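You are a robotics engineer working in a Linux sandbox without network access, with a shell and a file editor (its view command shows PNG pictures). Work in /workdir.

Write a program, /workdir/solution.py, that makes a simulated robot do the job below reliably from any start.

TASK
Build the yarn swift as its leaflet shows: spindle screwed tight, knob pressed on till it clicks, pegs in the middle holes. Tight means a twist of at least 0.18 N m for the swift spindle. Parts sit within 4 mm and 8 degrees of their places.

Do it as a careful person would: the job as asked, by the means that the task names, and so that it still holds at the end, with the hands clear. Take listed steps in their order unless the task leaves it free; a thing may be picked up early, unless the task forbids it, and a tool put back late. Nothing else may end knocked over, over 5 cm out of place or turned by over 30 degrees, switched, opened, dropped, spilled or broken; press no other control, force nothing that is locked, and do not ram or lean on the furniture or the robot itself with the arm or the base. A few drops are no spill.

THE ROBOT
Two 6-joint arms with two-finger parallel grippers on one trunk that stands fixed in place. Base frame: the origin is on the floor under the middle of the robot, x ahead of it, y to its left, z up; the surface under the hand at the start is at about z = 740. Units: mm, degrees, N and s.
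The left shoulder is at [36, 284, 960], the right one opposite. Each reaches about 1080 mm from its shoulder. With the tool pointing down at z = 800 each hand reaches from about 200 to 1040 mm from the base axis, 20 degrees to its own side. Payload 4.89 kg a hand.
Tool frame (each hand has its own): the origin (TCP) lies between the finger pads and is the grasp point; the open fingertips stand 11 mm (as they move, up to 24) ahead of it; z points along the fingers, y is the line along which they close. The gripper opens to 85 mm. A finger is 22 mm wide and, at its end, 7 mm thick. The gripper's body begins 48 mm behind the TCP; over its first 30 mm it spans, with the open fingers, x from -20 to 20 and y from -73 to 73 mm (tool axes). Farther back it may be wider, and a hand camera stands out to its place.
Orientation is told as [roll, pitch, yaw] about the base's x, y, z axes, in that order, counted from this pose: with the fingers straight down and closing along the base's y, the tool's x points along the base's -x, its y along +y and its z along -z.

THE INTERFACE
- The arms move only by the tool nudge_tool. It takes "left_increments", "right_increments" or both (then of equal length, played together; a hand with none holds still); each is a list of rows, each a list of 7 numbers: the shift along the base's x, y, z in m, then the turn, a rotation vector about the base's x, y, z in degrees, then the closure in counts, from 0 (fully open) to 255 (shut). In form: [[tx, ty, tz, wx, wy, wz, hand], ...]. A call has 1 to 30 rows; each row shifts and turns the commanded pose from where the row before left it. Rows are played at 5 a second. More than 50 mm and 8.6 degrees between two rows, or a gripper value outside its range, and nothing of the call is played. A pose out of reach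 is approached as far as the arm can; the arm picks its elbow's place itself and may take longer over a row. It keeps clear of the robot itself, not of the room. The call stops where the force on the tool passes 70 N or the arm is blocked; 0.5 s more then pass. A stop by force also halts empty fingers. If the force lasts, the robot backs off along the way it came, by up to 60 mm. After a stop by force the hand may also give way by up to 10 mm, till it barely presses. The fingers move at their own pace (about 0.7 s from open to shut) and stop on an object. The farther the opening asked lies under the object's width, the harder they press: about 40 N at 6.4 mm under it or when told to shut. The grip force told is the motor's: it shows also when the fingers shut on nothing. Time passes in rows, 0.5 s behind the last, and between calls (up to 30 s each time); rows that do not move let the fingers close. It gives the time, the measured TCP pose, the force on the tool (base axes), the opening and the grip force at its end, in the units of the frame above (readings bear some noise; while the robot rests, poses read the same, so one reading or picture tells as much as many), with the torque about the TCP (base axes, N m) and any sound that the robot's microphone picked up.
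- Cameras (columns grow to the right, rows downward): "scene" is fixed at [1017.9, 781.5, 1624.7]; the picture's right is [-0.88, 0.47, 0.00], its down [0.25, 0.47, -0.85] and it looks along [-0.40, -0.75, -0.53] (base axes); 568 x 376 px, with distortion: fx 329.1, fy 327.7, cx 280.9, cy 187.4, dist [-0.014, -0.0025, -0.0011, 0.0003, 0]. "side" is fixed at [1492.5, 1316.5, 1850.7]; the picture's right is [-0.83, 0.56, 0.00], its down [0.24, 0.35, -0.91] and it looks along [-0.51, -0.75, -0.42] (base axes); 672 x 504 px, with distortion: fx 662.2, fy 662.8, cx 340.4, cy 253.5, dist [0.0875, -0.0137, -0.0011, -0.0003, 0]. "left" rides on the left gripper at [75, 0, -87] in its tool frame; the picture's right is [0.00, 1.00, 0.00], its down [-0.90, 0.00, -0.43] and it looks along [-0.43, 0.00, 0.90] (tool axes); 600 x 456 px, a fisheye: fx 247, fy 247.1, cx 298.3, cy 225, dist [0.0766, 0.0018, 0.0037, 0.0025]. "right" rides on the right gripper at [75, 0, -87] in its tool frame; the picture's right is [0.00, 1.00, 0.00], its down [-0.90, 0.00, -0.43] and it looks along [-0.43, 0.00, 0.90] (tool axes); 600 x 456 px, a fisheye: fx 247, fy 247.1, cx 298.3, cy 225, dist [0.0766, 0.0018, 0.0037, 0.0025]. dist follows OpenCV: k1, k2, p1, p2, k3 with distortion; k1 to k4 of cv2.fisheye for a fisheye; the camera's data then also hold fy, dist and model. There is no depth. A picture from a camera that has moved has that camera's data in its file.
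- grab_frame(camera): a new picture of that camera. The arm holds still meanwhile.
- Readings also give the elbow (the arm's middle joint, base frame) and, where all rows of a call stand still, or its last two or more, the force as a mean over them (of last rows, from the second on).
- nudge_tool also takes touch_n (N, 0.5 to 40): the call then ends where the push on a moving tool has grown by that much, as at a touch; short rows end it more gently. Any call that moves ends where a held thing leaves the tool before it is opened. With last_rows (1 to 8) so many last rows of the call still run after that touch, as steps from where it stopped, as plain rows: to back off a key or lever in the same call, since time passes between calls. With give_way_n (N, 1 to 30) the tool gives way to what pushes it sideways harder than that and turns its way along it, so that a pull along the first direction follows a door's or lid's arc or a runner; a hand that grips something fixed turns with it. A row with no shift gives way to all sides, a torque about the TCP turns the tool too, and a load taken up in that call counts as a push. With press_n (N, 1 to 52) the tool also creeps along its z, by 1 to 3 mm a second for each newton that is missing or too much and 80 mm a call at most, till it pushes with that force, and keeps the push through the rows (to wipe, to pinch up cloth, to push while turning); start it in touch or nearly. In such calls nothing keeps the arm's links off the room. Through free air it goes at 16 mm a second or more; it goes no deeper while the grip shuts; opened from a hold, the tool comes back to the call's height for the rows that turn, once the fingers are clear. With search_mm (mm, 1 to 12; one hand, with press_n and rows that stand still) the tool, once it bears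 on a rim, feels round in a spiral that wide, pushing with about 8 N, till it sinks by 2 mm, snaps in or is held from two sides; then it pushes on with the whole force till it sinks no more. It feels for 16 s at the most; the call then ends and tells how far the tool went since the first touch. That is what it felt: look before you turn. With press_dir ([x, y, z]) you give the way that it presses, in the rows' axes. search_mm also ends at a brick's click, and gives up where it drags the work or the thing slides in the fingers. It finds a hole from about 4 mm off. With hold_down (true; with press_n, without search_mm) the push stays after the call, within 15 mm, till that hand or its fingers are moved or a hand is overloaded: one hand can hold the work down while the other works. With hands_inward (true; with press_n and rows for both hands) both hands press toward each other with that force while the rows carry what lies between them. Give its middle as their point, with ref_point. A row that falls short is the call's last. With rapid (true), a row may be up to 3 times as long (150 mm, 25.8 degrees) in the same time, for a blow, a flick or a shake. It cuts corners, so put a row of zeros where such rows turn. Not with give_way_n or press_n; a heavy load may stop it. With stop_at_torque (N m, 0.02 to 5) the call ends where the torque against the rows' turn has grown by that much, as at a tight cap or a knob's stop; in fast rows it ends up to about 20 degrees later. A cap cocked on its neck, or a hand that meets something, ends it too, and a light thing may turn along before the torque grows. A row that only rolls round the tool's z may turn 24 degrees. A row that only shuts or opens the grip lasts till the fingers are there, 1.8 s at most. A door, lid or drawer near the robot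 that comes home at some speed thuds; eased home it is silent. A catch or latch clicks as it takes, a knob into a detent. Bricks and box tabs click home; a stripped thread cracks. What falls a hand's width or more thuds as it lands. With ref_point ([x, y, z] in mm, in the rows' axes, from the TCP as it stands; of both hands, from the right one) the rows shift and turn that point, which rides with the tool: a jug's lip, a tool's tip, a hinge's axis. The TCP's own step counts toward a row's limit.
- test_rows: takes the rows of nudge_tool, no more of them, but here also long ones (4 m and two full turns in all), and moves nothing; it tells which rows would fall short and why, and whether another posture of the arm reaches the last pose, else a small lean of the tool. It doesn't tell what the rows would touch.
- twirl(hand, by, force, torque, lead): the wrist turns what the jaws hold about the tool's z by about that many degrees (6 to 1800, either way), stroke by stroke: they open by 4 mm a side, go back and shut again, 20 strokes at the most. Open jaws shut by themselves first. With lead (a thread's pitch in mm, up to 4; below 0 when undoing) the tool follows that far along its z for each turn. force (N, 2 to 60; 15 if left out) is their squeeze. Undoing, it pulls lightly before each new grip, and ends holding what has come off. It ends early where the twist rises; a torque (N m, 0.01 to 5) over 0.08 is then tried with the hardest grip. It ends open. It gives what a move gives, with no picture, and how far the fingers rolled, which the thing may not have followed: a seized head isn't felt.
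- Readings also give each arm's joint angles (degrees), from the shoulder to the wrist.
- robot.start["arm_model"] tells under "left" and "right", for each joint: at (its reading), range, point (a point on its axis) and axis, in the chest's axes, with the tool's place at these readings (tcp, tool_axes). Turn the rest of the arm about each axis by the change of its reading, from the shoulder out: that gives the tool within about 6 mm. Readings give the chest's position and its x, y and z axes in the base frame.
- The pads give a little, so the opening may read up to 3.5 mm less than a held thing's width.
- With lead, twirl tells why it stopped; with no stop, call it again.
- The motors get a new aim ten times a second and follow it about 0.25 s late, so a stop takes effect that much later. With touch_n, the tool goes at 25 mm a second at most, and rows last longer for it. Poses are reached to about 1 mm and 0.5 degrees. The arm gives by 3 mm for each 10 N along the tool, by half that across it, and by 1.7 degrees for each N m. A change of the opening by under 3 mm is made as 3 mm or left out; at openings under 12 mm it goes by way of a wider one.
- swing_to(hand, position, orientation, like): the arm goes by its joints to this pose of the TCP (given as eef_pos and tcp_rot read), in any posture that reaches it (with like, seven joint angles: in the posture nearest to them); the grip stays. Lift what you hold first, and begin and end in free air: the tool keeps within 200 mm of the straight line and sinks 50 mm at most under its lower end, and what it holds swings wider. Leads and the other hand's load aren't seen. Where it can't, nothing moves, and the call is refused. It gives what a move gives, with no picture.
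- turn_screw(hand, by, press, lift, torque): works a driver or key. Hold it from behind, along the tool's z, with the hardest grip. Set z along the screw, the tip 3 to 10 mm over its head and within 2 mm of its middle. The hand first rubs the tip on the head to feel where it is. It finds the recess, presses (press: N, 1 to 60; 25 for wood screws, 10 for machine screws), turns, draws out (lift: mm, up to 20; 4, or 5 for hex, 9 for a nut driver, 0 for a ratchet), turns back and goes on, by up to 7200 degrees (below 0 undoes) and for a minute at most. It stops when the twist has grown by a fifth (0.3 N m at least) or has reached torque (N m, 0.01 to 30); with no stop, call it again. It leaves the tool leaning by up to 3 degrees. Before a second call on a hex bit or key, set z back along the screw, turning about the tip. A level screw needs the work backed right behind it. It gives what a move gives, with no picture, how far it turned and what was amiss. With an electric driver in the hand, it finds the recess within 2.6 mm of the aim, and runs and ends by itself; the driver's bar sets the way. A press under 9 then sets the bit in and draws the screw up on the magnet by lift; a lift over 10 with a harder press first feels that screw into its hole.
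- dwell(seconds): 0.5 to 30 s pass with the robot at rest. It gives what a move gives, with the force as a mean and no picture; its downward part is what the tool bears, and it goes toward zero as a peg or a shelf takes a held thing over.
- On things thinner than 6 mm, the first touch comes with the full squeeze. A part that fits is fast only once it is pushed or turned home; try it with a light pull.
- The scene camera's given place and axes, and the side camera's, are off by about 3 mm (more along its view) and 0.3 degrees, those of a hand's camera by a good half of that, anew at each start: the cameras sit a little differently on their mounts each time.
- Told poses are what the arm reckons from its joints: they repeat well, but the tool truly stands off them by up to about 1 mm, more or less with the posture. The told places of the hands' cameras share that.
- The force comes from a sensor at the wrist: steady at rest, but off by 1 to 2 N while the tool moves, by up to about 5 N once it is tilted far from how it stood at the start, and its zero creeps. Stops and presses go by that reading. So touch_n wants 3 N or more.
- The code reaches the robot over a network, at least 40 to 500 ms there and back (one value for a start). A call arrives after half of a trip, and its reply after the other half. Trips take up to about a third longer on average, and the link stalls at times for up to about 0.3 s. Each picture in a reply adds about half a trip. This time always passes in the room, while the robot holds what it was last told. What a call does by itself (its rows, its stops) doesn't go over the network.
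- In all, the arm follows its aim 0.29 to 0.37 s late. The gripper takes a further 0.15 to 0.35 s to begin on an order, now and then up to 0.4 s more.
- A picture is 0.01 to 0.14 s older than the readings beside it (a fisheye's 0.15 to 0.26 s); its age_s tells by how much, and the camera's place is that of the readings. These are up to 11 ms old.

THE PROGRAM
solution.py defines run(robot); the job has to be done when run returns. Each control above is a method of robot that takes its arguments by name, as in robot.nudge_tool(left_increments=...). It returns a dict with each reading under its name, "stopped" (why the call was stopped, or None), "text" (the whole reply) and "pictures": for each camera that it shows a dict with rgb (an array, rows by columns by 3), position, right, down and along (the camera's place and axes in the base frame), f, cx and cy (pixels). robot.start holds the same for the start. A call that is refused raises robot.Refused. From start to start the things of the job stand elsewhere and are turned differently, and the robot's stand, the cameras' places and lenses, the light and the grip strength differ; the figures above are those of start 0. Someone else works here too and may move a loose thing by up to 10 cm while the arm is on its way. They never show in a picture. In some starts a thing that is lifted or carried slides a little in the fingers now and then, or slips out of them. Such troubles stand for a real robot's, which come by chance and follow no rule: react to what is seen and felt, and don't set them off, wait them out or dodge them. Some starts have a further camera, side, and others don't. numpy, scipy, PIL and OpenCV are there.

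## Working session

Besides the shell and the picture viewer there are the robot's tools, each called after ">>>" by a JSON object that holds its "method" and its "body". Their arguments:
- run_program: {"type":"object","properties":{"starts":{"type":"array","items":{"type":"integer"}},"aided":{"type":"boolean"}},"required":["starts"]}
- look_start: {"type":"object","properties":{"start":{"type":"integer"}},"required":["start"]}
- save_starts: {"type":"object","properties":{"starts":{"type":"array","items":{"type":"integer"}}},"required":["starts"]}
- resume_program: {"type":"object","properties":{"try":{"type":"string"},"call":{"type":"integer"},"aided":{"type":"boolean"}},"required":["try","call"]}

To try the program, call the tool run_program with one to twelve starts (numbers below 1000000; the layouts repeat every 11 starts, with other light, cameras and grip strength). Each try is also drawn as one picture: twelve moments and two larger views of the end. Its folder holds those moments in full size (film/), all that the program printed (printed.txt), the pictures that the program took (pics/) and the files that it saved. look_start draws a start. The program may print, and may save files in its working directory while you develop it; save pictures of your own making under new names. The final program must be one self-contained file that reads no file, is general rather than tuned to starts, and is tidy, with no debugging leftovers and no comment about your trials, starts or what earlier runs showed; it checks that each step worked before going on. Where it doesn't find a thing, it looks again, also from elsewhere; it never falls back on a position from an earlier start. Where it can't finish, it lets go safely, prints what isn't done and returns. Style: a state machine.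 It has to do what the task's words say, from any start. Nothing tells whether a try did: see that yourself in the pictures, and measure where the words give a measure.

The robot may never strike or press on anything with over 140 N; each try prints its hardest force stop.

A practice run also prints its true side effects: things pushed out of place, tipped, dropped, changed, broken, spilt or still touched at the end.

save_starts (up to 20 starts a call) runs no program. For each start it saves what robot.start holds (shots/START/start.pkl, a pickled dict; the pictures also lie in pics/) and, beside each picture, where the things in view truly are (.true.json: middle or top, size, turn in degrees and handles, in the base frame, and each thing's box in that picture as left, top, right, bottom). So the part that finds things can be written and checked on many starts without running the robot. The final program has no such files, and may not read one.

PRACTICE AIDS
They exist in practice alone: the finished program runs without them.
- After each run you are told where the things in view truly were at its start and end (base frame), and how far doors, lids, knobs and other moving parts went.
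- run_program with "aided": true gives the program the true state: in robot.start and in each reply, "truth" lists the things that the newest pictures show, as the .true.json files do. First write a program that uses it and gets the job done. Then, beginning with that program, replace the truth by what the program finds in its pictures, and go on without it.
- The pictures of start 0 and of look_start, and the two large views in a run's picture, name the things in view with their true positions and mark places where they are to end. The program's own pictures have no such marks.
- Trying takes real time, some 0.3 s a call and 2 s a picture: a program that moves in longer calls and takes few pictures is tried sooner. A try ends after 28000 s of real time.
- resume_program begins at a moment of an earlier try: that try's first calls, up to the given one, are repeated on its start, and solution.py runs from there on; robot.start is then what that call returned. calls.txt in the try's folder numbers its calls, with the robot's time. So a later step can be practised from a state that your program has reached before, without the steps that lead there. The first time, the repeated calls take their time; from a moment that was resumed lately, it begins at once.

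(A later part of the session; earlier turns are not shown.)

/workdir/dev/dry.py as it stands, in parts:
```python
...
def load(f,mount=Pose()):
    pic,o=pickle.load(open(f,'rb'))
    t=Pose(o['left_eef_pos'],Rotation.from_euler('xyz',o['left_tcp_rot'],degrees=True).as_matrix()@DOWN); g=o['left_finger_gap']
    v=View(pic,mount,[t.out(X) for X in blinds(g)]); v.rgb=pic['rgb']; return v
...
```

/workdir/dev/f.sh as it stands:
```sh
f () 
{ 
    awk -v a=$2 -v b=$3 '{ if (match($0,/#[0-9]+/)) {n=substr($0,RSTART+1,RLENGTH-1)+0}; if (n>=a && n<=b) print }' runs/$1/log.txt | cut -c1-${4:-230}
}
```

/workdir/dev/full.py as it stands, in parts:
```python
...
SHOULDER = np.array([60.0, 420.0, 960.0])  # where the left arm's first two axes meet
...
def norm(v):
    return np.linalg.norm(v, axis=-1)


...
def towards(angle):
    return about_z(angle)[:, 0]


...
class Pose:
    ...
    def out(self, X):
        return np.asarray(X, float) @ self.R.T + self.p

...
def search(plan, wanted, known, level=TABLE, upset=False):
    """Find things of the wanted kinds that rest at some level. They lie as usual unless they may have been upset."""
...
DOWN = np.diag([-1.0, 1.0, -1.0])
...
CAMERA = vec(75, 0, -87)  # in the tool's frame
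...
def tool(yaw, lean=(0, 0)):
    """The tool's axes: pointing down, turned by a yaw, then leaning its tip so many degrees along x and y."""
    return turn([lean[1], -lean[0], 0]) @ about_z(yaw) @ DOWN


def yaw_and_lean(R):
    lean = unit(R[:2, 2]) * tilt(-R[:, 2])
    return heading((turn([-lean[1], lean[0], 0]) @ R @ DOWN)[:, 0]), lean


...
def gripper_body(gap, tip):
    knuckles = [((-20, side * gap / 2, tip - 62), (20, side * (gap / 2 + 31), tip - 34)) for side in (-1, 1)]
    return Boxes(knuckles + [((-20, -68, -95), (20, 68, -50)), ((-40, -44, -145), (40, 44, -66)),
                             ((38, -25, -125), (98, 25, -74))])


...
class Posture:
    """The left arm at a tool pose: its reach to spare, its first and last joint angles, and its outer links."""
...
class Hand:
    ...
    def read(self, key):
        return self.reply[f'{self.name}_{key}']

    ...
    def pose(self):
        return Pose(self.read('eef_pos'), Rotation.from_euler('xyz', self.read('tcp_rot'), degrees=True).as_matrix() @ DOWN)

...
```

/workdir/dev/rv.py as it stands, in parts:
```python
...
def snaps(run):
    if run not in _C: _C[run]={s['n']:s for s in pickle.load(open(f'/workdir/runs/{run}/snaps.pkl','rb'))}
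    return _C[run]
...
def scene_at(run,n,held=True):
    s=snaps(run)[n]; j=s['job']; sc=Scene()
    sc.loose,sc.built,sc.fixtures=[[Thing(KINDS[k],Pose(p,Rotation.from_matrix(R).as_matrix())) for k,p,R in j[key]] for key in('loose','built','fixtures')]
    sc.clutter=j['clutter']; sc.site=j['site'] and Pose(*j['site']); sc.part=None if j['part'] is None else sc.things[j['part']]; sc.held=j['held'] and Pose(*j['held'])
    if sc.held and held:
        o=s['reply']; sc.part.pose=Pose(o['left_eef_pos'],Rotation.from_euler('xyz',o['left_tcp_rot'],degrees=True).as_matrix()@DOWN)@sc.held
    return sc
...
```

```bash
cd /workdir && cat > /tmp/t14.py <<'EOF'
exec(open('/workdir/dev/rv.py').read())
import re,collections
D=pickle.load(open('/workdir/runs/029_start132/probe.pkl','rb'))
why=collections.Counter(); ok=[]; bad=[]
for poses,t in D:
    P=[Pose(*p) for p in poses]
    if 'short' not in t: ok+=P; continue
    m=re.search(r'\(row (\d+): (.*?); short by ([\d.]+) mm and ([\d.]+)',t); r=int(m[1]); why[m[2]]+=1; ok+=P[:r-1]; bad.append((m[2],P[r-1],float(m[3]),float(m[4])))
print(why,len(ok))
for w,p,a,b in sorted(bad,key=lambda b:b[0]):
    q=Posture(p); print(w[-22:],p.p.round(),yaw_and_lean(p.R)[1].round(),'sp',round(q.spare),'roll',round(q.roll),'sw',round(q.swing),'wr',q.links[1][0].round(),'kn',q.links[2][0].round(),'cam',p.out(CAMERA).round(),a,b)
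pickle.dump(([(p.p,p.R) for p in ok],[(w,p.p,p.R,a,b) for w,p,a,b in bad]),open('/tmp/okbad.pkl','wb'))
EOF
OMP_NUM_THREADS=1 python3 /tmp/t14.py
```

```text
Counter({'the arm would meet the other arm': 47, "the arm would meet the robot's body": 18}) 15457
uld meet the other arm [ 315. -237.  932.] [22. 34.] sp 84 roll 131 sw 68 wr [ 230. -368. 1118.] kn [ 197. -284. 1162.] cam [ 251. -331.  951.] 31.0 6.0
uld meet the other arm [ 276. -218.  930.] [5. 6.] sp 201 roll 20 sw 62 wr [ 256. -242. 1170.] kn [ 210. -153. 1175.] cam [ 213. -177. 1017.] 8.0 1.0
uld meet the other arm [ 341. -298.  817.] [21.  9.] sp 141 roll 20 sw 66 wr [ 257. -337. 1040.] kn [ 215. -246. 1040.] cam [ 260. -258.  887.] 32.0 4.0
uld meet the other arm [ 440. -385.  930.] [ 42. -13.] sp 120 roll 49 sw 64 wr [ 279. -335. 1104.] kn [ 243. -260. 1049.] cam [ 327. -366.  941.] 14.0 1.0
uld meet the other arm [ 364. -368.  762.] [ 30. -24.] sp 188 roll -148 sw 64 wr [ 248. -276.  953.] kn [ 212. -202.  896.] cam [ 377. -360.  876.] 29.0 12.0
uld meet the other arm [ 366. -222.  931.] [32. 31.] sp 117 roll -128 sw 67 wr [ 244. -341. 1103.] kn [ 207. -254. 1137.] cam [ 386. -298. 1014.] 4.0 2.0
uld meet the other arm [299. -87. 850.] [19. 38.] sp 234 roll 10 sw 64 wr [ 225. -231. 1029.] kn [ 187. -152. 1077.] cam [233. -82. 944.] 16.0 4.0
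uld meet the other arm [ 408. -397.  850.] [24.  8.] sp 35 roll 127 sw 65 wr [ 308. -430. 1068.] kn [ 266. -339. 1062.] cam [ 343. -473.  905.] 13.0 2.0
uld meet the other arm [ 411. -287.  817.] [37. 28.] sp 82 roll 129 sw 66 wr [ 271. -394.  983.] kn [ 232. -305. 1008.] cam [ 337. -375.  825.] 48.0 9.0
uld meet the other arm [ 473. -375.  850.] [40.  3.] sp 74 roll -69 sw 63 wr [ 316. -388. 1034.] kn [ 273. -303. 1004.] cam [ 449. -320.  948.] 11.0 3.0
uld meet the other arm [ 373. -377.  856.] [21. 14.] sp 33 roll -132 sw 66 wr [ 286. -435. 1074.] kn [ 246. -343. 1082.] cam [ 408. -426.  953.] 19.0 8.0
uld meet the other arm [ 344. -250.  932.] [15. 27.] sp 82 roll 52 sw 65 wr [ 282. -358. 1140.] kn [ 242. -273. 1173.] cam [ 251. -265.  999.] 5.0 0.0
uld meet the other arm [ 325. -362.  800.] [ 7. 20.] sp 22 roll -134 sw 66 wr [ 298. -444. 1026.] kn [ 259. -356. 1053.] cam [ 385. -419.  880.] 27.0 10.0
uld meet the other arm [ 437. -335.  783.] [35. 13.] sp 88 roll -114 sw 64 wr [ 300. -384.  977.] kn [ 257. -294.  969.] cam [ 449. -353.  896.] 25.0 11.0
uld meet the other arm [ 409. -296.  800.] [30. 35.] sp 37 roll 15 sw 66 wr [ 296. -428.  968.] kn [ 258. -345. 1008.] cam [ 325. -284.  878.] 40.0 8.0
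uld meet the other arm [ 358. -292.  932.] [25. 22.] sp 74 roll -87 sw 67 wr [ 258. -382. 1134.] kn [ 219. -292. 1154.] cam [ 382. -303. 1044.] 7.0 3.0
uld meet the other arm [ 316. -312.  861.] [3. 3.] sp 129 roll 65 sw 62 wr [ 302. -326. 1102.] kn [ 256. -238. 1105.] cam [ 236. -321.  943.] 41.0 0.0
uld meet the other arm [ 443. -398.  850.] [ 43. -21.] sp 132 roll 91 sw 63 wr [ 281. -319. 1011.] kn [ 247. -252.  944.] cam [ 335. -421.  883.] 18.0 2.0
uld meet the other arm [ 435. -408.  850.] [36. 12.] sp 18 roll 91 sw 67 wr [ 293. -455. 1040.] kn [ 253. -364. 1033.] cam [ 332. -454.  872.] 54.0 5.0
uld meet the other arm [365. -93. 807.] [28. 42.] sp 217 roll -156 sw 62 wr [ 261. -248.  961.] kn [ 221. -171. 1011.] cam [ 380. -200.  846.] 13.0 11.0
uld meet the other arm [ 419. -204.  771.] [30. 49.] sp 70 roll -123 sw 63 wr [ 313. -376.  904.] kn [ 278. -307.  966.] cam [ 448. -299.  828.] 3.0 2.0
uld meet the other arm [ 354. -239.  762.] [25. -1.] sp 246 roll -28 sw 62 wr [ 251. -234.  981.] kn [ 206. -148.  958.] cam [ 315. -162.  838.] 6.0 1.0
uld meet the other arm [ 441. -317.  932.] [45. 12.] sp 106 roll 40 sw 66 wr [ 269. -363. 1097.] kn [ 229. -273. 1080.] cam [ 328. -302.  947.] 12.0 2.0
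uld meet the other arm [ 446. -355.  762.] [33.  4.] sp 95 roll -113 sw 63 wr [ 314. -370.  964.] kn [ 270. -283.  942.] cam [ 461. -352.  876.] 4.0 1.0
uld meet the other arm [ 330. -345.  809.] [ 7. 13.] sp 66 roll -123 sw 65 wr [ 302. -399. 1044.] kn [ 259. -310. 1059.] cam [ 394. -376.  900.] 11.0 4.0
uld meet the other arm [ 280. -243.  850.] [  2. -10.] sp 264 roll 77 sw 59 wr [ 273. -199. 1088.] kn [ 223. -114. 1071.] cam [ 206. -250.  938.] 19.0 1.0
uld meet the other arm [ 325. -297.  783.] [ 9. 22.] sp 83 roll 59 sw 65 wr [ 288. -386. 1005.] kn [ 247. -299. 1033.] cam [ 238. -316.  855.] 31.0 2.0
uld meet the other arm [ 309. -254.  932.] [24. 22.] sp 122 roll 81 sw 69 wr [ 213. -340. 1138.] kn [ 178. -249. 1159.] cam [ 207. -291.  973.] 54.0 4.0
uld meet the other arm [ 365. -212.  774.] [16. 43.] sp 78 roll -83 sw 64 wr [ 304. -374.  942.] kn [ 268. -301. 1000.] cam [ 407. -255.  871.] 11.0 5.0
uld meet the other arm [ 283. -258.  800.] [10.  4.] sp 207 roll -91 sw 65 wr [ 239. -275. 1037.] kn [ 197. -185. 1036.] cam [ 334. -234.  900.] 23.0 9.0
uld meet the other arm [ 332. -338.  800.] [ 18. -18.] sp 208 roll 76 sw 63 wr [ 259. -265. 1019.] kn [ 218. -183.  978.] cam [ 236. -333.  863.] 7.0 0.0
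uld meet the other arm [ 357. -270.  783.] [18. 13.] sp 151 roll 149 sw 63 wr [ 283. -323. 1007.] kn [ 238. -234. 1013.] cam [ 327. -362.  845.] 9.0 2.0
uld meet the other arm [ 463. -399.  930.] [49. -3.] sp 74 roll 161 sw 66 wr [ 280. -388. 1088.] kn [ 243. -308. 1040.] cam [ 410. -466. 1006.] 39.0 10.0
uld meet the other arm [ 289. -294.  930.] [ 1. 17.] sp 72 roll -1 sw 65 wr [ 285. -365. 1161.] kn [ 244. -278. 1188.] cam [ 257. -254. 1033.] 34.0 5.0
uld meet the other arm [ 272. -264.  800.] [ 2. 14.] sp 149 roll -102 sw 65 wr [ 263. -324. 1034.] kn [ 221. -235. 1055.] cam [ 342. -270.  891.] 21.0 8.0
uld meet the other arm [ 349. -350.  850.] [27. -4.] sp 146 roll 126 sw 67 wr [ 239. -334. 1065.] kn [ 201. -245. 1039.] cam [ 277. -411.  916.] 39.0 5.0
uld meet the other arm [ 303. -225.  800.] [ 5. 54.] sp 19 roll 63 sw 66 wr [ 285. -420.  941.] kn [ 259. -362. 1019.] cam [ 223. -281.  861.] 25.0 3.0
uld meet the other arm [ 285. -387.  930.] [ -6. -46.] sp 223 roll 84 sw 57 wr [ 309. -214. 1098.] kn [ 266. -148. 1036.] cam [ 223. -337. 1013.] 53.0 5.0
uld meet the other arm [ 281. -281.  850.] [-14.   5.] sp 136 roll 2 sw 59 wr [ 339. -303. 1084.] kn [ 288. -219. 1104.] cam [ 262. -227.  950.] 7.0 1.0
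uld meet the other arm [ 364. -408.  930.] [ 31. -10.] sp 99 roll 4 sw 67 wr [ 242. -368. 1135.] kn [ 206. -283. 1097.] cam [ 289. -333.  973.] 25.0 3.0
uld meet the other arm [ 321. -200.  933.] [23. 17.] sp 187 roll 29 sw 65 wr [ 228. -271. 1145.] kn [ 186. -180. 1157.] cam [ 231. -177. 1000.] 5.0 1.0
uld meet the other arm [ 497. -389.  762.] [53. 20.] sp 9 roll -12 sw 66 wr [ 309. -459.  897.] kn [ 268. -368.  887.] cam [ 407. -343.  816.] 37.0 7.0
uld meet the other arm [ 355. -246.  810.] [20. 21.] sp 141 roll -97 sw 64 wr [ 275. -331. 1022.] kn [ 232. -242. 1041.] cam [ 393. -261.  918.] 15.0 6.0
uld meet the other arm [ 299. -195.  930.] [23. 12.] sp 220 roll 111 sw 66 wr [ 206. -243. 1149.] kn [ 166. -151. 1151.] cam [ 218. -262.  978.] 26.0 4.0
uld meet the other arm [ 348. -302.  860.] [28. 29.] sp 59 roll -3 sw 69 wr [ 241. -414. 1046.] kn [ 207. -326. 1079.] cam [ 287. -276.  954.] 49.0 10.0
uld meet the other arm [ 305. -163.  800.] [ 5. 46.] sp 110 roll 96 sw 64 wr [ 286. -337.  968.] kn [ 252. -269. 1034.] cam [ 231. -245.  833.] 11.0 2.0
uld meet the other arm [ 439. -229.  850.] [41. 44.] sp 72 roll -100 sw 65 wr [ 294. -383.  969.] kn [ 258. -308. 1023.] cam [ 444. -306.  936.] 20.0 11.0
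 meet the robot's body [298. 294. 932.] [ 10. -55.] sp 611 roll 6 sw -58 wr [ 261.  490. 1069.] kn [ 225.  432. 1142.] cam [ 265.  320. 1038.] 33.0 9.0
 meet the robot's body [444.  66. 930.] [38. 51.] sp 322 roll 43 sw 51 wr [ 315. -107. 1039.] kn [ 258.  -37. 1083.] cam [334.  41. 954.] 9.0 5.0
 meet the robot's body [362. 246. 809.] [  9. -37.] sp 673 roll 57 sw -24 wr [ 327.  390. 1000.] kn [ 237.  351. 1014.] cam [337. 238. 921.] 5.0 2.0
 meet the robot's body [330. 245. 762.] [  6. -60.] sp 675 roll 12 sw -40 wr [310. 453. 883.] kn [255. 407. 953.] cam [295. 283. 865.] 32.0 9.0
 meet the robot's body [397. 257. 930.] [ 32. -25.] sp 673 roll 62 sw -19 wr [ 274.  352. 1115.] kn [ 188.  323. 1073.] cam [ 327.  223. 1014.] 6.0 2.0
 meet the robot's body [484. 283. 812.] [58. -5.] sp 629 roll -90 sw -4 wr [280. 302. 941.] kn [227. 298. 857.] cam [415. 364. 854.] 6.0 2.0
 meet the robot's body [271. 247. 930.] [-15. -59.] sp 577 roll 23 sw -37 wr [ 323.  453. 1046.] kn [ 278.  418. 1128.] cam [ 284.  285. 1038.] 14.0 4.0
 meet the robot's body [467. 227. 762.] [ 53. -28.] sp 605 roll -79 sw -10 wr [282. 324. 884.] kn [224. 313. 804.] cam [412. 327. 771.] 24.0 9.0
 meet the robot's body [463. 242. 762.] [53. 15.] sp 559 roll -71 sw 23 wr [272. 186. 900.] kn [211. 212. 825.] cam [378. 295. 818.] 6.0 2.0
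 meet the robot's body [288. 294. 850.] [  6. -51.] sp 672 roll 141 sw -55 wr [ 266.  482. 1001.] kn [ 225.  422. 1069.] cam [347. 387. 882.] 21.0 12.0
 meet the robot's body [299. 264. 931.] [ 13. -53.] sp 625 roll 160 sw -53 wr [ 253.  455. 1072.] kn [ 209.  395. 1139.] cam [336. 372. 947.] 12.0 9.0
 meet the robot's body [314. 323. 930.] [ 12. -62.] sp 598 roll 89 sw -62 wr [ 272.  536. 1038.] kn [ 247.  488. 1122.] cam [370. 401. 993.] 15.0 7.0
 meet the robot's body [387. 311. 857.] [ 22. -32.] sp 680 roll 104 sw -37 wr [ 302.  436. 1046.] kn [ 223.  375. 1050.] cam [407. 323. 970.] 19.0 9.0
 meet the robot's body [407. 296. 932.] [ 33. -27.] sp 671 roll -136 sw -32 wr [ 281.  400. 1110.] kn [ 199.  349. 1082.] cam [393. 400. 979.] 10.0 4.0
 meet the robot's body [345. 285. 800.] [ 11. -14.] sp 689 roll -20 sw -14 wr [ 299.  342. 1031.] kn [ 203.  318. 1018.] cam [256. 313. 867.] 17.0 1.0
 meet the robot's body [460. 289. 776.] [ 40. -17.] sp 664 roll -126 sw -17 wr [309. 355. 953.] kn [231. 331. 895.] cam [439. 380. 844.] 9.0 4.0
 meet the robot's body [356. 243. 934.] [35. -7.] sp 672 roll 139 sw 6 wr [ 219.  270. 1131.] kn [ 137.  278. 1074.] cam [ 346.  199. 1040.] 5.0 2.0
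 meet the robot's body [ 542. -186.  800.] [44. 42.] sp 101 roll 79 sw 57 wr [ 390. -333.  917.] kn [ 338. -253.  949.] cam [ 437. -230.  787.] 6.0 1.0
```

```bash
cd /workdir && cat > /tmp/t15.py <<'EOF'
exec(open('/workdir/dev/rv.py').read())
ok,bad=pickle.load(open('/tmp/okbad.pkl','rb'))
ok=[Pose(*p) for p in ok]; A=[Pose(p,R) for w,p,R,a,b in bad if 'other' in w]; B=[Pose(p,R) for w,p,R,a,b in bad if 'body' in w]
def pts(p):
    q=Posture(p); return np.array([q.links[1][0],q.links[2][0],p.p-150*p.R[:,2],p.out(CAMERA)]),q.spare,q.swing
O=[pts(p) for p in ok]; X=np.array([o[0] for o in O]); XA=np.array([pts(p)[0] for p in A])
best=[]
for cx in range(80,200,10):
  for cy in range(-400,-260,10):
    for use in ((0,1),(0,1,2),(1,),(0,1,2,3)):
        d=lambda X:norm(X[:,use,:2]-(cx,cy)).min(1)
        t=np.sort(d(XA))[-2]; best.append(((d(X)<=t).sum(),cx,cy,use,t,d(XA).max()))
for b in sorted(best)[:8]: print(b)
sp=np.array([o[1] for o in O]); print([(t,(sp>t).sum()) for t in (540,555,570,600,620)],len(sp)); print(sorted(round(pts(p)[1]) for p in B))
for p in [(303,-200),(340,-241),(336,-210),(403,-243),(300,200),(319,193),(356,191),(400,230),(330,260)]:
    x,s,sw=pts(Pose((*p,765),tool(0))); print(p,round(s),round(sw),x[:2,:2].round().tolist())
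EOF
OMP_NUM_THREADS=1 python3 /tmp/t15.py
```

```text
(np.int64(43), 120, -320, (0, 1, 2, 3), np.float64(158.82487427838942), np.float64(169.4931642528775))
(np.int64(43), 150, -320, (0, 1, 2, 3), np.float64(133.09737064369992), np.float64(145.31527660309322))
(np.int64(44), 80, -340, (0, 1, 2, 3), np.float64(203.54453107198103), np.float64(213.9787616342573))
(np.int64(44), 90, -330, (0, 1, 2, 3), np.float64(190.144240205179), np.float64(200.23625034168532))
(np.int64(44), 100, -330, (0, 1, 2, 3), np.float64(181.18459760539645), np.float64(191.72225113296474))
(np.int64(44), 110, -320, (0, 1, 2, 3), np.float64(168.5936611051199), np.float64(177.94680974903534))
(np.int64(44), 130, -320, (0, 1, 2, 3), np.float64(149.9945566204682), np.float64(161.2166193574547))
(np.int64(45), 80, -330, (0, 1, 2, 3), np.float64(199.4290494621326), np.float64(208.88200095342))
[(540, np.int64(299)), (555, np.int64(230)), (570, np.int64(167)), (600, np.int64(90)), (620, np.int64(51))] 15457
[101, 322, 559, 577, 598, 605, 611, 625, 629, 664, 671, 672, 672, 673, 673, 675, 680, 689]
(303, -200) 263 57 [[303.0, -200.0], [249.0, -116.0]]
(340, -241) 210 56 [[340.0, -241.0], [284.0, -158.0]]
(336, -210) 240 55 [[336.0, -210.0], [279.0, -128.0]]
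(403, -243) 181 52 [[403.0, -243.0], [342.0, -164.0]]
(300, 200) 615 18 [[300.0, 200.0], [205.0, 231.0]]
(319, 193) 595 18 [[319.0, 193.0], [224.0, 224.0]]
(356, 191) 563 17 [[356.0, 191.0], [260.0, 220.0]]
(400, 230) 547 9 [[400.0, 230.0], [301.0, 246.0]]
(330, 260) 627 5 [[330.0, 260.0], [230.0, 269.0]]
```

```bash
cd /workdir && cat >> /tmp/t15.py <<'EOF'
def own(p):
    q=Posture(p); base=SHOULDER-134*towards(90-q.swing); return min(norm((q.links[2][0]-base)[:2]),norm((q.links[1][0]-base)[:2])), q.links[2][0][0]-120, q.links[2][0][2]
print([tuple(np.round(own(p)).astype(int).tolist()) for p in B]); d=np.array([own(p)[0] for p in ok]); print([(t,(d<t).sum()) for t in (140,150,160,170,180)])
EOF
OMP_NUM_THREADS=1 python3 /tmp/t15.py | tail -2; . dev/f.sh; g(){ f $1 $2 $3 330 | grep -v "  swift " | awk '/refit/{c++; if(c>1) next} !/refit/{c=0} {print}'; }; g 027_start130 177 215 | grep -v detect; g 027_start130 855 965 | cut -c1-300
```

```text
[(97, 105, 1142), (480, 138, 1083), (134, 117, 1014), (142, 135, 953), (89, 68, 1073), (157, 107, 857), (172, 158, 1128), (143, 104, 804), (220, 91, 825), (96, 105, 1069), (69, 89, 1139), (148, 127, 1122), (102, 103, 1050), (81, 79, 1082), (114, 83, 1018), (138, 111, 895), (91, 17, 1074), (716, 218, 949)]
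[(140, np.int64(20)), (150, np.int64(25)), (160, np.int64(41)), (170, np.int64(52)), (180, np.int64(70))]
#177 t=320.1 choose spindle
#177 t=320.1 examine spindle
      refit spindle [ 550.8 -181.2  754.5] d [ 0.7  0.9 -1.3] w [ 0.9 -6.2 -1.7] shown 1.0 col 0.74 bare 0.02 edges 0.78 votes 95  err [ 1.3 -0.3 -1.3] ttilt 90
#180 t=336.4 plan spindle
      FIT [ 550.8 -181.3  755. ] -> [633.2 -20.1 774. ] width 29 spare 16 lean 50 roll -132
#180 t=336.4 pick spindle
      refit spindle [ 549.9 -181.2  755.2] d [-0.9  0.1  0.2] w [ 0.  -0.3  3. ] shown 1.0 col 0.73 bare 0.01 edges 0.64 votes 56  err [ 0.5 -0.7 -0.7] ttilt 90
      #187 353.9 {'touch_n': 6} p [ 537.2 -185.8  776.8] F [0.3, 1.2, 0.8] M [-0.17, 0.09, -0.11] gap 45.2 | the left forearm leant on something, up to 54 N / hardest press of base, trunk or arm so far: 54 N
      #188 355.1 {} p [ 538.6 -186.3  776.6] F [0.7, 1.0, 0.5] M [-0.14, 0.07, -0.09] gap 45.2 | the left forearm leant on something, up to 75 N / hardest press of base, trunk or arm so far: 61 N / stops so far: 1 / stopped in row 1 (left hand): the arm was blocked; the commanded pose is now the measured one
   SETBACK #188 in pick: the hand did not get there: stopped in row 1 (left hand): the arm was blocked; the commanded pose is now the measured one
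#188 t=355.1 recover spindle
#188 t=355.1 survey spindle
      refit spindle [632.4 -19.8 774. ] d [0. 0. 0.] w [0. 0. 0.] shown 3.1 col 0.03 bare 0.00 edges 0.11 votes -320 BAD err [ 92.4 162.2  28.6] ttilt 90
#208 t=385.9 choose spindle
#208 t=385.9 examine spindle
      refit spindle [ 550.8 -180.9  753.2] d [ 2.4  1.1 -2.6] w [ 0.8 -6.4  1.6] shown 1.0 col 0.85 bare 0.01 edges 0.74 votes 87  err [ 1.3 -0.4 -1.9] ttilt 90
#211 t=402.4 plan spindle
      FIT [ 550.9 -181.   753. ] -> [632.4 -19.8 774. ] width 29 spare 16 lean 46 roll 52
#211 t=402.4 pick spindle
      refit spindle [ 551.3 -180.6  755.5] d [0.4 0.4 2.5] w [-0.1  0.8 -0.4] shown 1.0 col 0.86 bare 0.00 edges 0.70 votes 61  err [1.8 0.1 0.5] ttilt 90
#856 t=1559.7 lower roller
      #858 1565.0 {'touch_n': 5} p [720.1 -19.3 903.2] F [0.2, 0.0, 0.8] M [-0.03, -0.05, 0.0] gap 27.2 | hardest press of base, trunk or arm so far: 61 N / stops so far: 1 / stopped in row 10 (left hand): the force on the tool changed by as much as was asked; the commanded pose now l
      #859 1566.5 {'touch_n': 4} p [720.4 -19.3 902.9] F [0.4, 0.0, 1.7] M [-0.04, -0.02, 0.0] gap 27.2 | hardest press of base, trunk or arm so far: 61 N / stops so far: 1 / stopped in row 4 (left hand): the force on the tool changed by as much as was asked; the commanded pose now li
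      #860 1568.2 {'touch_n': 4} p [720.4 -19.1 902.7] F [0.2, -0.2, 1.3] M [-0.02, -0.05, 0.01] gap 27.2 | hardest press of base, trunk or arm so far: 61 N / stops so far: 1 / stopped in row 4 (left hand): the force on the tool changed by as much as was asked; the commanded pose now li
      high [ 0.3  0.1 68.9]
#861 t=1569.5 align roller
      refit roller [720.5 -18.5 895.3] d [ 0.6 -0.3 -0.1] w [-0.1 -0.2  0. ] shown 0.9 col 0.98 bare 0.00 edges 0.51 votes 10  err [1.5 0.5 0.3] ttilt 0
#863 t=1570.5 lower roller
      #868 1579.1 {'touch_n': 5} p [719.6 -19.  903.2] F [-0.1, 0.0, 1.5] M [-0.03, -0.11, 0.02] gap 27.2 | hardest press of base, trunk or arm so far: 61 N / stops so far: 1 / stopped in row 10 (left hand): the force on the tool changed by as much as was asked; the commanded pose now l
      #869 1580.7 {'touch_n': 4} p [719.2 -18.9 903.2] F [0.3, 0.1, 1.5] M [-0.05, -0.06, 0.0] gap 27.2 | hardest press of base, trunk or arm so far: 61 N / stops so far: 1 / stopped in row 4 (left hand): the force on the tool changed by as much as was asked; the commanded pose now li
      #870 1598.2 {'press_n': 10, 'search_mm': 3.5} p [719.8 -20.  879.2] F [-2.2, 0.7, 7.7] M [-0.16, -0.13, -0.01] gap 27.2 | the left tool went since the first touch: [0.1, -1.0, -23.5] / heard: pop / hardest press of base, trunk or arm so far: 61 N / stops so far: 1
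      #871 1599.8 {'touch_n': 4} p [719.2 -19.6 879. ] F [-3.1, 0.2, 3.1] M [-0.02, 0.04, -0.04] gap 27.2 | hardest press of base, trunk or arm so far: 61 N / stops so far: 1 / stopped in row 4 (left hand): the force on the tool changed by as much as was asked; the commanded pose now li
      high [ 1.1 -0.4 67. ]
#872 t=1601.7 align roller
      refit roller [719.9 -18.8 893.3] d [0. 0. 0.] w [0. 0. 0.] shown 0.9 col 0.54 bare 0.13 edges 0.31 votes -35 BAD err [-9.1  6.2 -7.7] ttilt 38
#875 t=1605.5 align roller
      refit roller [719.7 -25.3 895.3] d [-0.1 -0.   0. ] w [-0.1 -0.  -0. ] shown 0.9 col 0.63 bare 0.09 edges 0.45 votes 5  err [-4.3  2.7 -6.7] ttilt 24
#877 t=1606.6 lower roller
      #882 1615.3 {'touch_n': 5} p [720.4 -26.2 901.1] F [-0.2, 0.0, 0.6] M [-0.01, -0.06, 0.01] gap 27.2 | hardest press of base, trunk or arm so far: 61 N / stops so far: 1 / stopped in row 11 (left hand): the force on the tool changed by as much as was asked; the commanded pose now l
      #883 1616.8 {'touch_n': 4} p [720.3 -25.7 900.6] F [0.0, 0.1, 1.6] M [-0.02, -0.08, 0.01] gap 27.2 | hardest press of base, trunk or arm so far: 61 N / stops so far: 1 / stopped in row 4 (left hand): the force on the tool changed by as much as was asked; the commanded pose now li
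      #884 1630.7 {'press_n': 10, 'search_mm': 3.5} p [721.7 -28.9 851.9] F [0.0, 0.4, 6.1] M [-0.09, -0.11, 0.03] gap 27.2 | the left tool went since the first touch: [0.9, -3.1, -47.7] / hardest press of base, trunk or arm so far: 61 N / stops so far: 1
      refit roller [724.2 -30.  824.2] d [0. 0. 0.] w [0. 0. 0.] shown 0.5 col 0.22 bare 0.19 edges 0.04 votes -41 BAD err [ -8.8   6.  -33.8] ttilt 103
   SETBACK #886 in lower: the roller is not seen in the jaws
#886 t=1631.8 recover roller
#886 t=1631.8 carry roller
#888 t=1643.8 align roller
      refit roller [ 338.  -210.7  774.4] d [0. 0. 0.] w [0. 0. 0.] shown 0.9 col 0.43 bare 0.56 edges 0.09 votes -67 BAD err [ -6.   13.3 -32.6] ttilt 95
   SETBACK #890 in align: the roller is not seen in the jaws
#890 t=1644.9 recover roller
      #891 1647.5 {'touch_n': 5} p [ 337.2 -210.5  787.1] F [-0.3, 0.3, -0.5] M [-0.03, -0.05, 0.03] gap 27.2 | hardest press of base, trunk or arm so far: 61 N / stops so far: 1
#893 t=1650.7 survey roller
      refit roller [721.1 -28.  826.5] d [0. 0. 0.] w [0. 0. 0.] shown 4.3 col 0.00 bare 0.13 edges 0.16 votes -382 BAD err [ 80.1 -98.    0.5] ttilt 0
      detect: missing [] clutter 954 [('leaflet', [676.0, -257.0, 740.0], 28), ('peg block', [448.0, -44.0, 754.0], 0), ('roller', [310.0, -164.0, 754.0], 90)]
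#912 t=1677.5 choose roller
#912 t=1677.5 press_knob roller
      #919 1698.3 {'touch_n': 5} p [634.2 -20.4 847.5] F [0.2, 0.2, 1.1] M [-0.03, 0.02, 0.01] gap 0.0 | hardest press of base, trunk or arm so far: 61 N / stops so far: 1 / stopped in row 5 (left hand): the force on the tool changed by as much as was asked; the commanded pose now li
      #920 1700.0 {'press_n': 20} p [634.7 -20.7 847.1] F [-3.5, 2.6, 20.3] M [0.07, 0.16, 0.01] gap 0.0 | hardest press of base, trunk or arm so far: 61 N / stops so far: 1
      #921 1701.4 {'press_n': 27} p [634.9 -20.3 846.2] F [-6.0, 4.9, 25.2] M [0.12, 0.19, 0.01] gap 0.0 | heard: snap / hardest press of base, trunk or arm so far: 61 N / stops so far: 1
#923 t=1704.3 choose roller
#923 t=1704.3 examine roller
      refit roller [ 310.4 -163.4  757.5] d [0.6 1.  3.2] w [-6.2 -3.8 -1.2] shown 1.0 col 1.00 bare 0.00 edges 0.68 votes 66  err [0.4 1.6 3.5] ttilt 90
#927 t=1711.0 plan roller
      FIT [ 310.2 -163.2  758.8] -> [719.5 -27.4 826.5] width 30 spare 16 lean 37 roll -3
#927 t=1711.0 pick roller
      refit roller [ 311.8 -165.9  755.4] d [ 1.6 -2.7 -3.4] w [4.5 2.7 1.7] shown 1.0 col 1.00 bare 0.00 edges 0.86 votes 96  err [ 1.8 -0.9  1.4] ttilt 90
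      #933 1721.8 {'touch_n': 6} p [ 325.5 -188.1  763.3] F [-0.1, 1.8, 3.5] M [0.05, 0.15, 0.07] gap 45.2 | hardest press of base, trunk or arm so far: 61 N / stops so far: 1
      refit roller [ 312.6 -165.1  755.1] d [0.7 0.8 0.1] w [2.  1.3 1. ] shown 0.9 col 0.99 bare 0.00 edges 0.62 votes 44  err [ 1.6 -1.1  1.1] ttilt 90
      gap 27.6 held [14.2  0.5 25.9]
#940 t=1729.7 carry roller
#942 t=1741.8 align roller
      refit roller [719.8 -28.2 896. ] d [ 0.3 -0.8  0.1] w [-0.1  0.   0.1] shown 0.9 col 0.92 bare 0.00 edges 0.47 votes 36  err [-1.2  0.8  2. ] ttilt 1
   SETBACK #944 in align: the swift is not seen where it stood
#944 t=1742.9 recover roller
#944 t=1742.9 carry roller
#946 t=1755.2 align roller
      refit roller [ 313.6 -163.5  767.2] d [0.1 0.4 0.2] w [-0.1 -0.1  0.1] shown 1.0 col 1.00 bare 0.00 edges 0.46 votes 12  err [ 0.6  0.5 -3.8] ttilt 85
#948 t=1756.4 lower roller
      #953 1763.9 {'touch_n': 5} p [ 327.  -189.6  768.7] F [0.2, 0.3, 1.3] M [0.13, 0.06, 0.08] gap 27.6 | hardest press of base, trunk or arm so far: 61 N / stops so far: 1
      high [-0.6 -0.2 -1.3]
#953 t=1763.9 release roller
      refit roller [ 312.3 -166.2  754.6] d [-0.3 -1.1 -0.5] w [1.8 1.2 0.1] shown 1.0 col 1.00 bare 0.00 edges 0.84 votes 68  err [ 1.3 -0.2  0.6] ttilt 90
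#957 t=1768.6 choose roller
#957 t=1768.6 examine roller
      refit roller [ 311.9 -165.8  755.2] d [-0.3  0.4  0.6] w [-3.4 -2.3  0.5] shown 1.0 col 1.00 bare 0.00 edges 0.76 votes 96  err [0.9 0.2 1.2] ttilt 90
#961 t=1775.3 plan roller
      SHIFT [ 311.9 -165.7  755.4] -> [ 308.  -168.   754.5] width 30 spare 16 lean 0 roll -1
#961 t=1775.3 pick roller
      refit roller [ 313.  -167.3  753.2] d [ 1.1 -1.6 -2.2] w [ 1.1  0.7 -0.1] shown 1.0 col 1.00 bare 0.00 edges 0.65 votes 89  err [ 2.  -1.3 -0.8] ttilt 90
```

```bash
cd /workdir && . dev/f.sh; f 027_start130 850 866 200 | grep -v "#8[56]. 15"; grep -n "mount" runs/027_start130/log.txt; for d in runs/02[3-7]_*; do awk -v d=$d '/^#/{st=$0} /^#.* lower (peg|roller)/{n++} /search_mm/ && st ~ /lower (peg|roller)/ {s++} /^#.* align (peg|roller)/{a++} /^#.* release (peg|roller)/{r++} END{printf "%s:%d/%d/%d ", substr(d,6), n,r,s}' $d/log.txt; done; cat > /tmp/t16.py <<'EOF'
exec(open('/workdir/dev/rv.py').read())
run='027_start130'; S=snaps(run)
n=[n for n in S if 180<n<187][0]; sc=scene_at(run,n); o=S[n]['reply']; print(o['left_joint angles'],o['left_elbow'])
t=Pose(o['left_eef_pos'],Rotation.from_euler('xyz',o['left_tcp_rot'],degrees=True).as_matrix()@DOWN)
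t=Pose((537.2,-185.8,776.8),t.R); q=Posture(t); print(yaw_and_lean(t.R),q.swing,q.roll,t.R[:,2]@towards(90-q.swing))
for a,b,r in q.links:
    L=sc.fixtures[0].skin; X=L-a; al=np.clip(X@(b-a)/norm(b-a)**2,0,1); d=norm(X-al[:,None]*(b-a)); print(a,b,r,'leaflet',d.min()-r,L[d.argmin()])
    G=t.out(gripper_body(45,22).corners); X=G-a; al=np.clip(X@(b-a)/norm(b-a)**2,0,1); d=norm(X-al[:,None]*(b-a)); print('    gripper',d.min()-r)
print(sc.fixtures[0].pose.p,sc.fixtures[0].pose.yaw)
EOF
OMP_NUM_THREADS=1 python3 /tmp/t16.py
```

```text
#852 t=1545.7 carry roller
#854 t=1558.5 align roller
      refit roller [722.4 -22.2 895.6] d [ 1.3 -1.1  0.1] w [-0.1 -0.  -0. ] shown 0.9 col 0.97 bare 0.00 edges 0.51 votes 19  err [ 2.4 -0.2 -1.4] ttilt 0
      refit roller [721.4 -21.7 898. ] d [ 0.3 -0.6  2.4] w [-0.5 -0.7 -0. ] shown 0.9 col 0.97 bare 0.00 edges 0.60 votes 37  err [1.4 0.3 1. ] ttilt 0
      refit roller [721.3 -21.7 898. ] d [ 2.4 -1.8  2.3] w [-3. -5.  0.] shown 0.9 col 0.97 bare 0.00 edges 0.61 votes 39  err [1.3 0.3 1. ] ttilt 0
      refit roller [721.4 -21.7 898. ] d [-1.9  0.7  2.4] w [ 2.   3.6 -0. ] shown 0.9 col 0.97 bare 0.00 edges 0.61 votes 35  err [1.4 0.3 1. ] ttilt 0
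      refit roller [716.  -18.2 896.3] d [0. 0. 0.] w [0. 0. 0.] shown 0.9 col 0.74 bare 0.06 edges 0.25 votes -39 BAD err [-4.   3.8 -0.7] ttilt 0
      refit roller [721.4 -21.7 897.9] d [-4.8  2.4  1.9] w [ 5.4  9.6 -0. ] shown 0.9 col 0.97 bare 0.00 edges 0.61 votes 39  err [1.4 0.3 0.9] ttilt 0
      refit roller [711.2 -15.4 898.3] d [0. 0. 0.] w [0. 0. 0.] shown 0.9 col 0.70 bare 0.08 edges 0.28 votes -30 BAD err [-8.8  6.6  1.3] ttilt 0
      refit roller [731.1 -26.9 897.8] d [0. 0. 0.] w [0. 0. 0.] shown 0.9 col 0.96 bare 0.00 edges 0.25 votes -20 BAD err [11.1 -4.9  0.8] ttilt 0
      refit roller [706.1 -12.5 901.9] d [0. 0. 0.] w [0. 0. 0.] shown 0.9 col 0.49 bare 0.16 edges 0.17 votes -53 BAD err [-13.9   9.5   4.9] ttilt 0
      refit roller [736.3 -29.9 901.2] d [0. 0. 0.] w [0. 0. 0.] shown 0.9 col 0.82 bare 0.14 edges 0.23 votes -25 BAD err [16.3 -7.9  4.2] ttilt 0
      refit roller [721.1 -21.1 891.6] d [0. 0. 0.] w [0. 0. 0.] shown 0.9 col 0.98 bare 0.01 edges 0.40 votes -7 BAD err [ 1.1  0.9 -5.4] ttilt 0
      refit roller [719.  -19.9 891.7] d [0. 0. 0.] w [0. 0. 0.] shown 0.9 col 0.89 bare 0.02 edges 0.27 votes -44 BAD err [-1.   2.1 -5.3] ttilt 0
      refit roller [721.4 -21.7 897.9] d [-1.8  0.6  6.3] w [ 1.9  3.6 -0. ] shown 0.9 col 0.97 bare 0.00 edges 0.61 votes 39  err [1.4 0.3 0.9] ttilt 0
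      refit roller [716.  -18.2 892.3] d [0. 0. 0.] w [0. 0. 0.] shown 0.9 col 0.70 bare 0.08 edges 0.19 votes -49 BAD err [-4.   3.8 -4.7] ttilt 0
      refit roller [726.3 -24.2 894.7] d [ 0.1 -0.1  2.6] w [0.8 1.  0.2] shown 0.9 col 0.97 bare 0.00 edges 0.42 votes -2  err [ 6.3 -2.2 -2.3] ttilt 0
      refit roller [711.2 -15.4 894.3] d [0. 0. 0.] w [0. 0. 0.] shown 0.9 col 0.63 bare 0.10 edges 0.16 votes -68 BAD err [-8.8  6.6 -2.7] ttilt 0
      refit roller [731.1 -26.9 893.8] d [0. 0. 0.] w [0. 0. 0.] shown 0.9 col 0.96 bare 0.00 edges 0.28 votes -12 BAD err [11.1 -4.9 -3.2] ttilt 0
      refit roller [706.1 -12.5 897.9] d [0. 0. 0.] w [0. 0. 0.] shown 0.9 col 0.46 bare 0.17 edges 0.17 votes -66 BAD err [-13.9   9.5   0.9] ttilt 0
      refit roller [736.3 -29.9 897.2] d [0. 0. 0.] w [0. 0. 0.] shown 0.9 col 0.91 bare 0.00 edges 0.27 votes -12 BAD err [16.3 -7.9  0.2] ttilt 0
      refit roller [721.1 -21.1 887.6] d [0. 0. 0.] w [0. 0. 0.] shown 1.0 col 0.98 bare 0.00 edges 0.27 votes -32 BAD err [ 1.1  0.9 -9.4] ttilt 0
      refit roller [719.  -19.9 887.7] d [0. 0. 0.] w [0. 0. 0.] shown 0.9 col 0.90 bare 0.02 edges 0.31 votes -40 BAD err [-1.   2.1 -9.3] ttilt 0
      refit roller [723.2 -22.4 887.6] d [0. 0. 0.] w [0. 0. 0.] shown 1.0 col 0.97 bare 0.01 edges 0.35 votes -17 BAD err [ 3.2 -0.4 -9.4] ttilt 0
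      refit roller [716.  -18.2 888.3] d [0. 0. 0.] w [0. 0. 0.] shown 0.9 col 0.66 bare 0.09 edges 0.22 votes -47 BAD err [-4.   3.8 -8.7] ttilt 0
      refit roller [726.2 -24.1 888. ] d [0. 0. 0.] w [0. 0. 0.] shown 1.0 col 0.97 bare 0.01 edges 0.33 votes -23 BAD err [ 6.2 -2.1 -9. ] ttilt 0
      refit roller [711.2 -15.4 890.3] d [0. 0. 0.] w [0. 0. 0.] shown 1.0 col 0.58 bare 0.12 edges 0.21 votes -61 BAD err [-8.8  6.6 -6.7] ttilt 0
      refit roller [731.1 -26.9 889.8] d [0. 0. 0.] w [0. 0. 0.] shown 0.9 col 0.95 bare 0.00 edges 0.32 votes -10 BAD err [11.1 -4.9 -7.2] ttilt 0
      refit roller [706.1 -12.5 893.9] d [0. 0. 0.] w [0. 0. 0.] shown 0.9 col 0.46 bare 0.15 edges 0.16 votes -75 BAD err [-13.9   9.5  -3.1] ttilt 0
      refit roller [736.3 -29.9 893.2] d [0. 0. 0.] w [0. 0. 0.] shown 0.9 col 0.92 bare 0.00 edges 0.27 votes -14 BAD err [16.3 -7.9 -3.8] ttilt 0
      swift lower foot [633.  -19.2 750.1] yaw 137.0 d [-0.8 -0.4  0.1] w [-0.  -0.   0.1] edges 0.80  err [ 1.  -0.2  0.1] yaw 0.0 ttilt 0
      swift lower arm [632.8 -17.4 792.3] yaw 89.7 d [-0.7 -0.3 -0.3] w [-0.8 -0.1  0.1] edges 0.75  err [0.8 1.6 0.3] yaw -0.3 ttilt 0
      refit peg [721.7 -18.9 802.3] d [-0.1  0.1 -0. ] w [ 0.1 -0.2  0. ] shown 0.5 col 0.71 bare 0.00 edges 0.63 votes 29  err [-1.1  1.2  1.8] ttilt 0
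#856 t=1559.7 lower roller
      high [ 0.3  0.1 68.9]
#861 t=1569.5 align roller
      refit roller [720.5 -18.5 895.3] d [ 0.6 -0.3 -0.1] w [-0.1 -0.2  0. ] shown 0.9 col 0.98 bare 0.00 edges 0.51 votes 10  err [1.5 0.5 0.3] ttilt 0
      refit roller [721.9 -19.4 893.3] d [ 2.1 -1.1 -2.1] w [ 0.6  1.  -0. ] shown 0.9 col 0.98 bare 0.00 edges 0.62 votes 37  err [ 2.9 -0.4 -1.7] ttilt 0
      refit roller [721.9 -19.3 893.4] d [ 4.  -2.2 -2.1] w [-1.9 -3.4  0. ] shown 0.9 col 0.98 bare 0.00 edges 0.62 votes 37  err [ 2.9 -0.3 -1.6] ttilt 0
      refit roller [721.9 -19.4 893.3] d [ 0.1  0.  -2.1] w [ 3.1  5.3 -0. ] shown 0.9 col 0.98 bare 0.00 edges 0.60 votes 35  err [ 2.9 -0.4 -1.7] ttilt 0
      refit roller [715.2 -15.6 896. ] d [0. 0. 0.] w [0. 0. 0.] shown 0.9 col 0.79 bare 0.03 edges 0.38 votes -16 BAD err [-3.8  3.4  1. ] ttilt 0
      refit roller [720.5 -18.6 895.4] d [-4.   2.4 -0.5] w [5.3 8.9 0. ] shown 0.9 col 0.97 bare 0.00 edges 0.60 votes 37  err [1.5 0.4 0.4] ttilt 0
      refit roller [710.7 -13.  897.8] d [0. 0. 0.] w [0. 0. 0.] shown 0.9 col 0.71 bare 0.06 edges 0.29 votes -35 BAD err [-8.3  6.   2.8] ttilt 0
      refit roller [729.1 -23.6 897.4] d [0. 0. 0.] w [0. 0. 0.] shown 0.9 col 0.93 bare 0.04 edges 0.35 votes -18 BAD err [10.1 -4.6  2.4] ttilt 0
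      refit roller [706.1 -10.3 901.2] d [0. 0. 0.] w [0. 0. 0.] shown 0.9 col 0.54 bare 0.16 edges 0.20 votes -60 BAD err [-12.9   8.7   6.2] ttilt 0
      refit roller [733.8 -26.3 900.6] d [0. 0. 0.] w [0. 0. 0.] shown 0.9 col 0.84 bare 0.13 edges 0.21 votes -26 BAD err [14.8 -7.3  5.6] ttilt 0
      refit roller [722.  -19.4 893.2] d [ 2.1 -1.2  1.8] w [ 0.7  1.  -0. ] shown 0.9 col 0.98 bare 0.00 edges 0.60 votes 35  err [ 3.  -0.4 -1.8] ttilt 0
      refit roller [722.  -19.4 893.2] d [ 4.1 -2.3  1.7] w [-1.9 -3.3 -0. ] shown 0.9 col 0.98 bare 0.00 edges 0.60 votes 35  err [ 3.  -0.4 -1.8] ttilt 0
      refit roller [722.  -19.4 893.2] d [ 0.2 -0.   1.8] w [ 3.1  5.3 -0. ] shown 0.9 col 0.98 bare 0.00 edges 0.60 votes 35  err [ 3.  -0.4 -1.8] ttilt 0
      refit roller [715.2 -15.6 892. ] d [0. 0. 0.] w [0. 0. 0.] shown 0.9 col 0.76 bare 0.05 edges 0.33 votes -38 BAD err [-3.8  3.4 -3. ] ttilt 0
      refit roller [720.6 -18.6 895.3] d [-4.   2.4  3.4] w [5.3 9.  0. ] shown 0.9 col 0.97 bare 0.00 edges 0.60 votes 37  err [1.6 0.4 0.3] ttilt 0
      refit roller [710.7 -13.  893.8] d [0. 0. 0.] w [0. 0. 0.] shown 0.9 col 0.71 bare 0.06 edges 0.30 votes -29 BAD err [-8.3  6.  -1.2] ttilt 0
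      refit roller [729.1 -23.6 893.4] d [0. 0. 0.] w [0. 0. 0.] shown 0.9 col 0.97 bare 0.00 edges 0.30 votes -18 BAD err [10.1 -4.6 -1.6] ttilt 0
      refit roller [706.1 -10.3 897.2] d [0. 0. 0.] w [0. 0. 0.] shown 0.9 col 0.49 bare 0.11 edges 0.20 votes -59 BAD err [-12.9   8.7   2.2] ttilt 0
      refit roller [733.8 -26.3 896.6] d [0. 0. 0.] w [0. 0. 0.] shown 0.9 col 0.95 bare 0.00 edges 0.19 votes -22 BAD err [14.8 -7.3  1.6] ttilt 0
      refit roller [719.9 -18.3 887.4] d [0. 0. 0.] w [0. 0. 0.] shown 0.9 col 0.97 bare 0.02 edges 0.33 votes -23 BAD err [ 0.9  0.7 -7.6] ttilt 0
      refit roller [717.9 -17.1 887.5] d [0. 0. 0.] w [0. 0. 0.] shown 0.9 col 0.74 bare 0.06 edges 0.26 votes -51 BAD err [-1.1  1.9 -7.5] ttilt 0
      refit roller [721.8 -19.4 887.4] d [0. 0. 0.] w [0. 0. 0.] shown 0.9 col 0.97 bare 0.02 edges 0.32 votes -26 BAD err [ 2.8 -0.4 -7.6] ttilt 0
      refit roller [715.2 -15.6 888. ] d [0. 0. 0.] w [0. 0. 0.] shown 0.9 col 0.74 bare 0.06 edges 0.22 votes -59 BAD err [-3.8  3.4 -7. ] ttilt 0
      refit roller [720.6 -18.6 895.2] d [-4.   2.4  7.3] w [5.3 9.  0. ] shown 0.9 col 0.97 bare 0.00 edges 0.61 votes 38  err [1.6 0.4 0.2] ttilt 0
      refit roller [710.7 -13.  889.8] d [0. 0. 0.] w [0. 0. 0.] shown 0.9 col 0.58 bare 0.12 edges 0.16 votes -75 BAD err [-8.3  6.  -5.2] ttilt 0
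      refit roller [729.1 -23.6 889.4] d [0. 0. 0.] w [0. 0. 0.] shown 0.9 col 0.97 bare 0.00 edges 0.34 votes -14 BAD err [10.1 -4.6 -5.6] ttilt 0
      refit roller [706.1 -10.3 893.2] d [0. 0. 0.] w [0. 0. 0.] shown 0.9 col 0.47 bare 0.11 edges 0.19 votes -61 BAD err [-12.9   8.7  -1.8] ttilt 0
      refit roller [733.8 -26.3 892.6] d [0. 0. 0.] w [0. 0. 0.] shown 0.9 col 0.93 bare 0.00 edges 0.24 votes -20 BAD err [14.8 -7.3 -2.4] ttilt 0
      swift lower foot [632.9 -19.4 750. ] yaw 137.0 d [-0.1 -0.1 -0. ] w [ 0.   0.  -0.1] edges 0.74  err [ 0.9 -0.4  0. ] yaw -0.0 ttilt 0
      swift lower arm [632.7 -17.6 792.4] yaw 89.3 d [-0.1 -0.3  0. ] w [-0.   0.  -0.4] edges 0.77  err [0.7 1.4 0.4] yaw 0.3 ttilt 0
      refit peg [720.8 -19.3 801.8] d [0.2 0.1 0. ] w [ 0.2 -0.2  0. ] shown 0.4 col 0.76 bare 0.00 edges 0.45 votes 33  err [-1.9  1.   1.3] ttilt 0
#863 t=1570.5 lower roller
6:      mount [-1.05, 0.91, 1.3] [0.03, -0.07, 0.04]
222:      #286 569.9 {'press_n': 6, 'stop_at_torque': 0.12} p [633.1 -18.9 787.2] F [0.0, -0.4, 0.1] M [-0.03, -0.14, -0.11] gap 30.0 | hardest press of base, trunk or arm so far: 61 N / stops so far: 1 / stopped in row 26 (left hand): the torque grew by the amount asked; the commanded pose is now the measured one / rel 42.0 foot -133.0
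023_start100:8/8/0 023_start101:10/10/0 023_start102:8/8/0 023_start103:8/8/0 023_start104:8/8/0 023_start105:12/12/0 023_start106:10/10/0 023_start107:8/8/0 024_start108:0/0/0 024_start109:0/0/0 024_start110:0/0/0 024_start111:0/0/0 024_start112:1/1/0 024_start113:8/8/1 025_start114:0/0/0 025_start115:4/4/4 025_start116:8/7/2 025_start117:19/17/6 025_start118:5/4/1 025_start119:0/0/0 026_start120:9/9/0 026_start121:8/8/0 026_start122:9/8/0 026_start123:8/8/0 026_start124:8/8/0 026_start125:8/8/0 026_start126:8/8/0 026_start127:9/9/0 027_start128:8/8/0 027_start130:14/11/2 027_start131:8/8/0 027_start132:0/0/0 027_start133:4/3/0 [53.4, 54.0, 0.0, 87.1, 172.3, 131.3, -132.3] [259.0, 140.0, 1210.0]
(-173.6932616057368, array([49.7,  5.3])) 53.72859964526515 -131.91439865596743 0.6625293816633878
[ 415.3 -198.9  879.6] [ 341.5 -206.9  942. ] 46 leaflet 73.82248094353564 [ 465.7 -292.9  825.1]
    gripper 11.393379409126986
[ 352.9 -205.6  932.4] [ 294.5 -126.1  873.3] 46 leaflet 123.50760766479553 [ 464.5 -321.1  878. ]
    gripper 51.00071671925234
[ 302.1 -136.4  881. ] [415.  -53.6 881. ] 46 leaflet 181.39240607460337 [ 466.5 -276.   793.3]
    gripper 37.41561536306017
[404.5 -61.3 881. ] [ 270.1  133.7 1193.5] 52 leaflet 186.49098086735407 [ 467.9 -243.9  741.3]
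    gripper 43.4057485375092
[ 677.5 -257.1  740.3] 177.48403094883759
```

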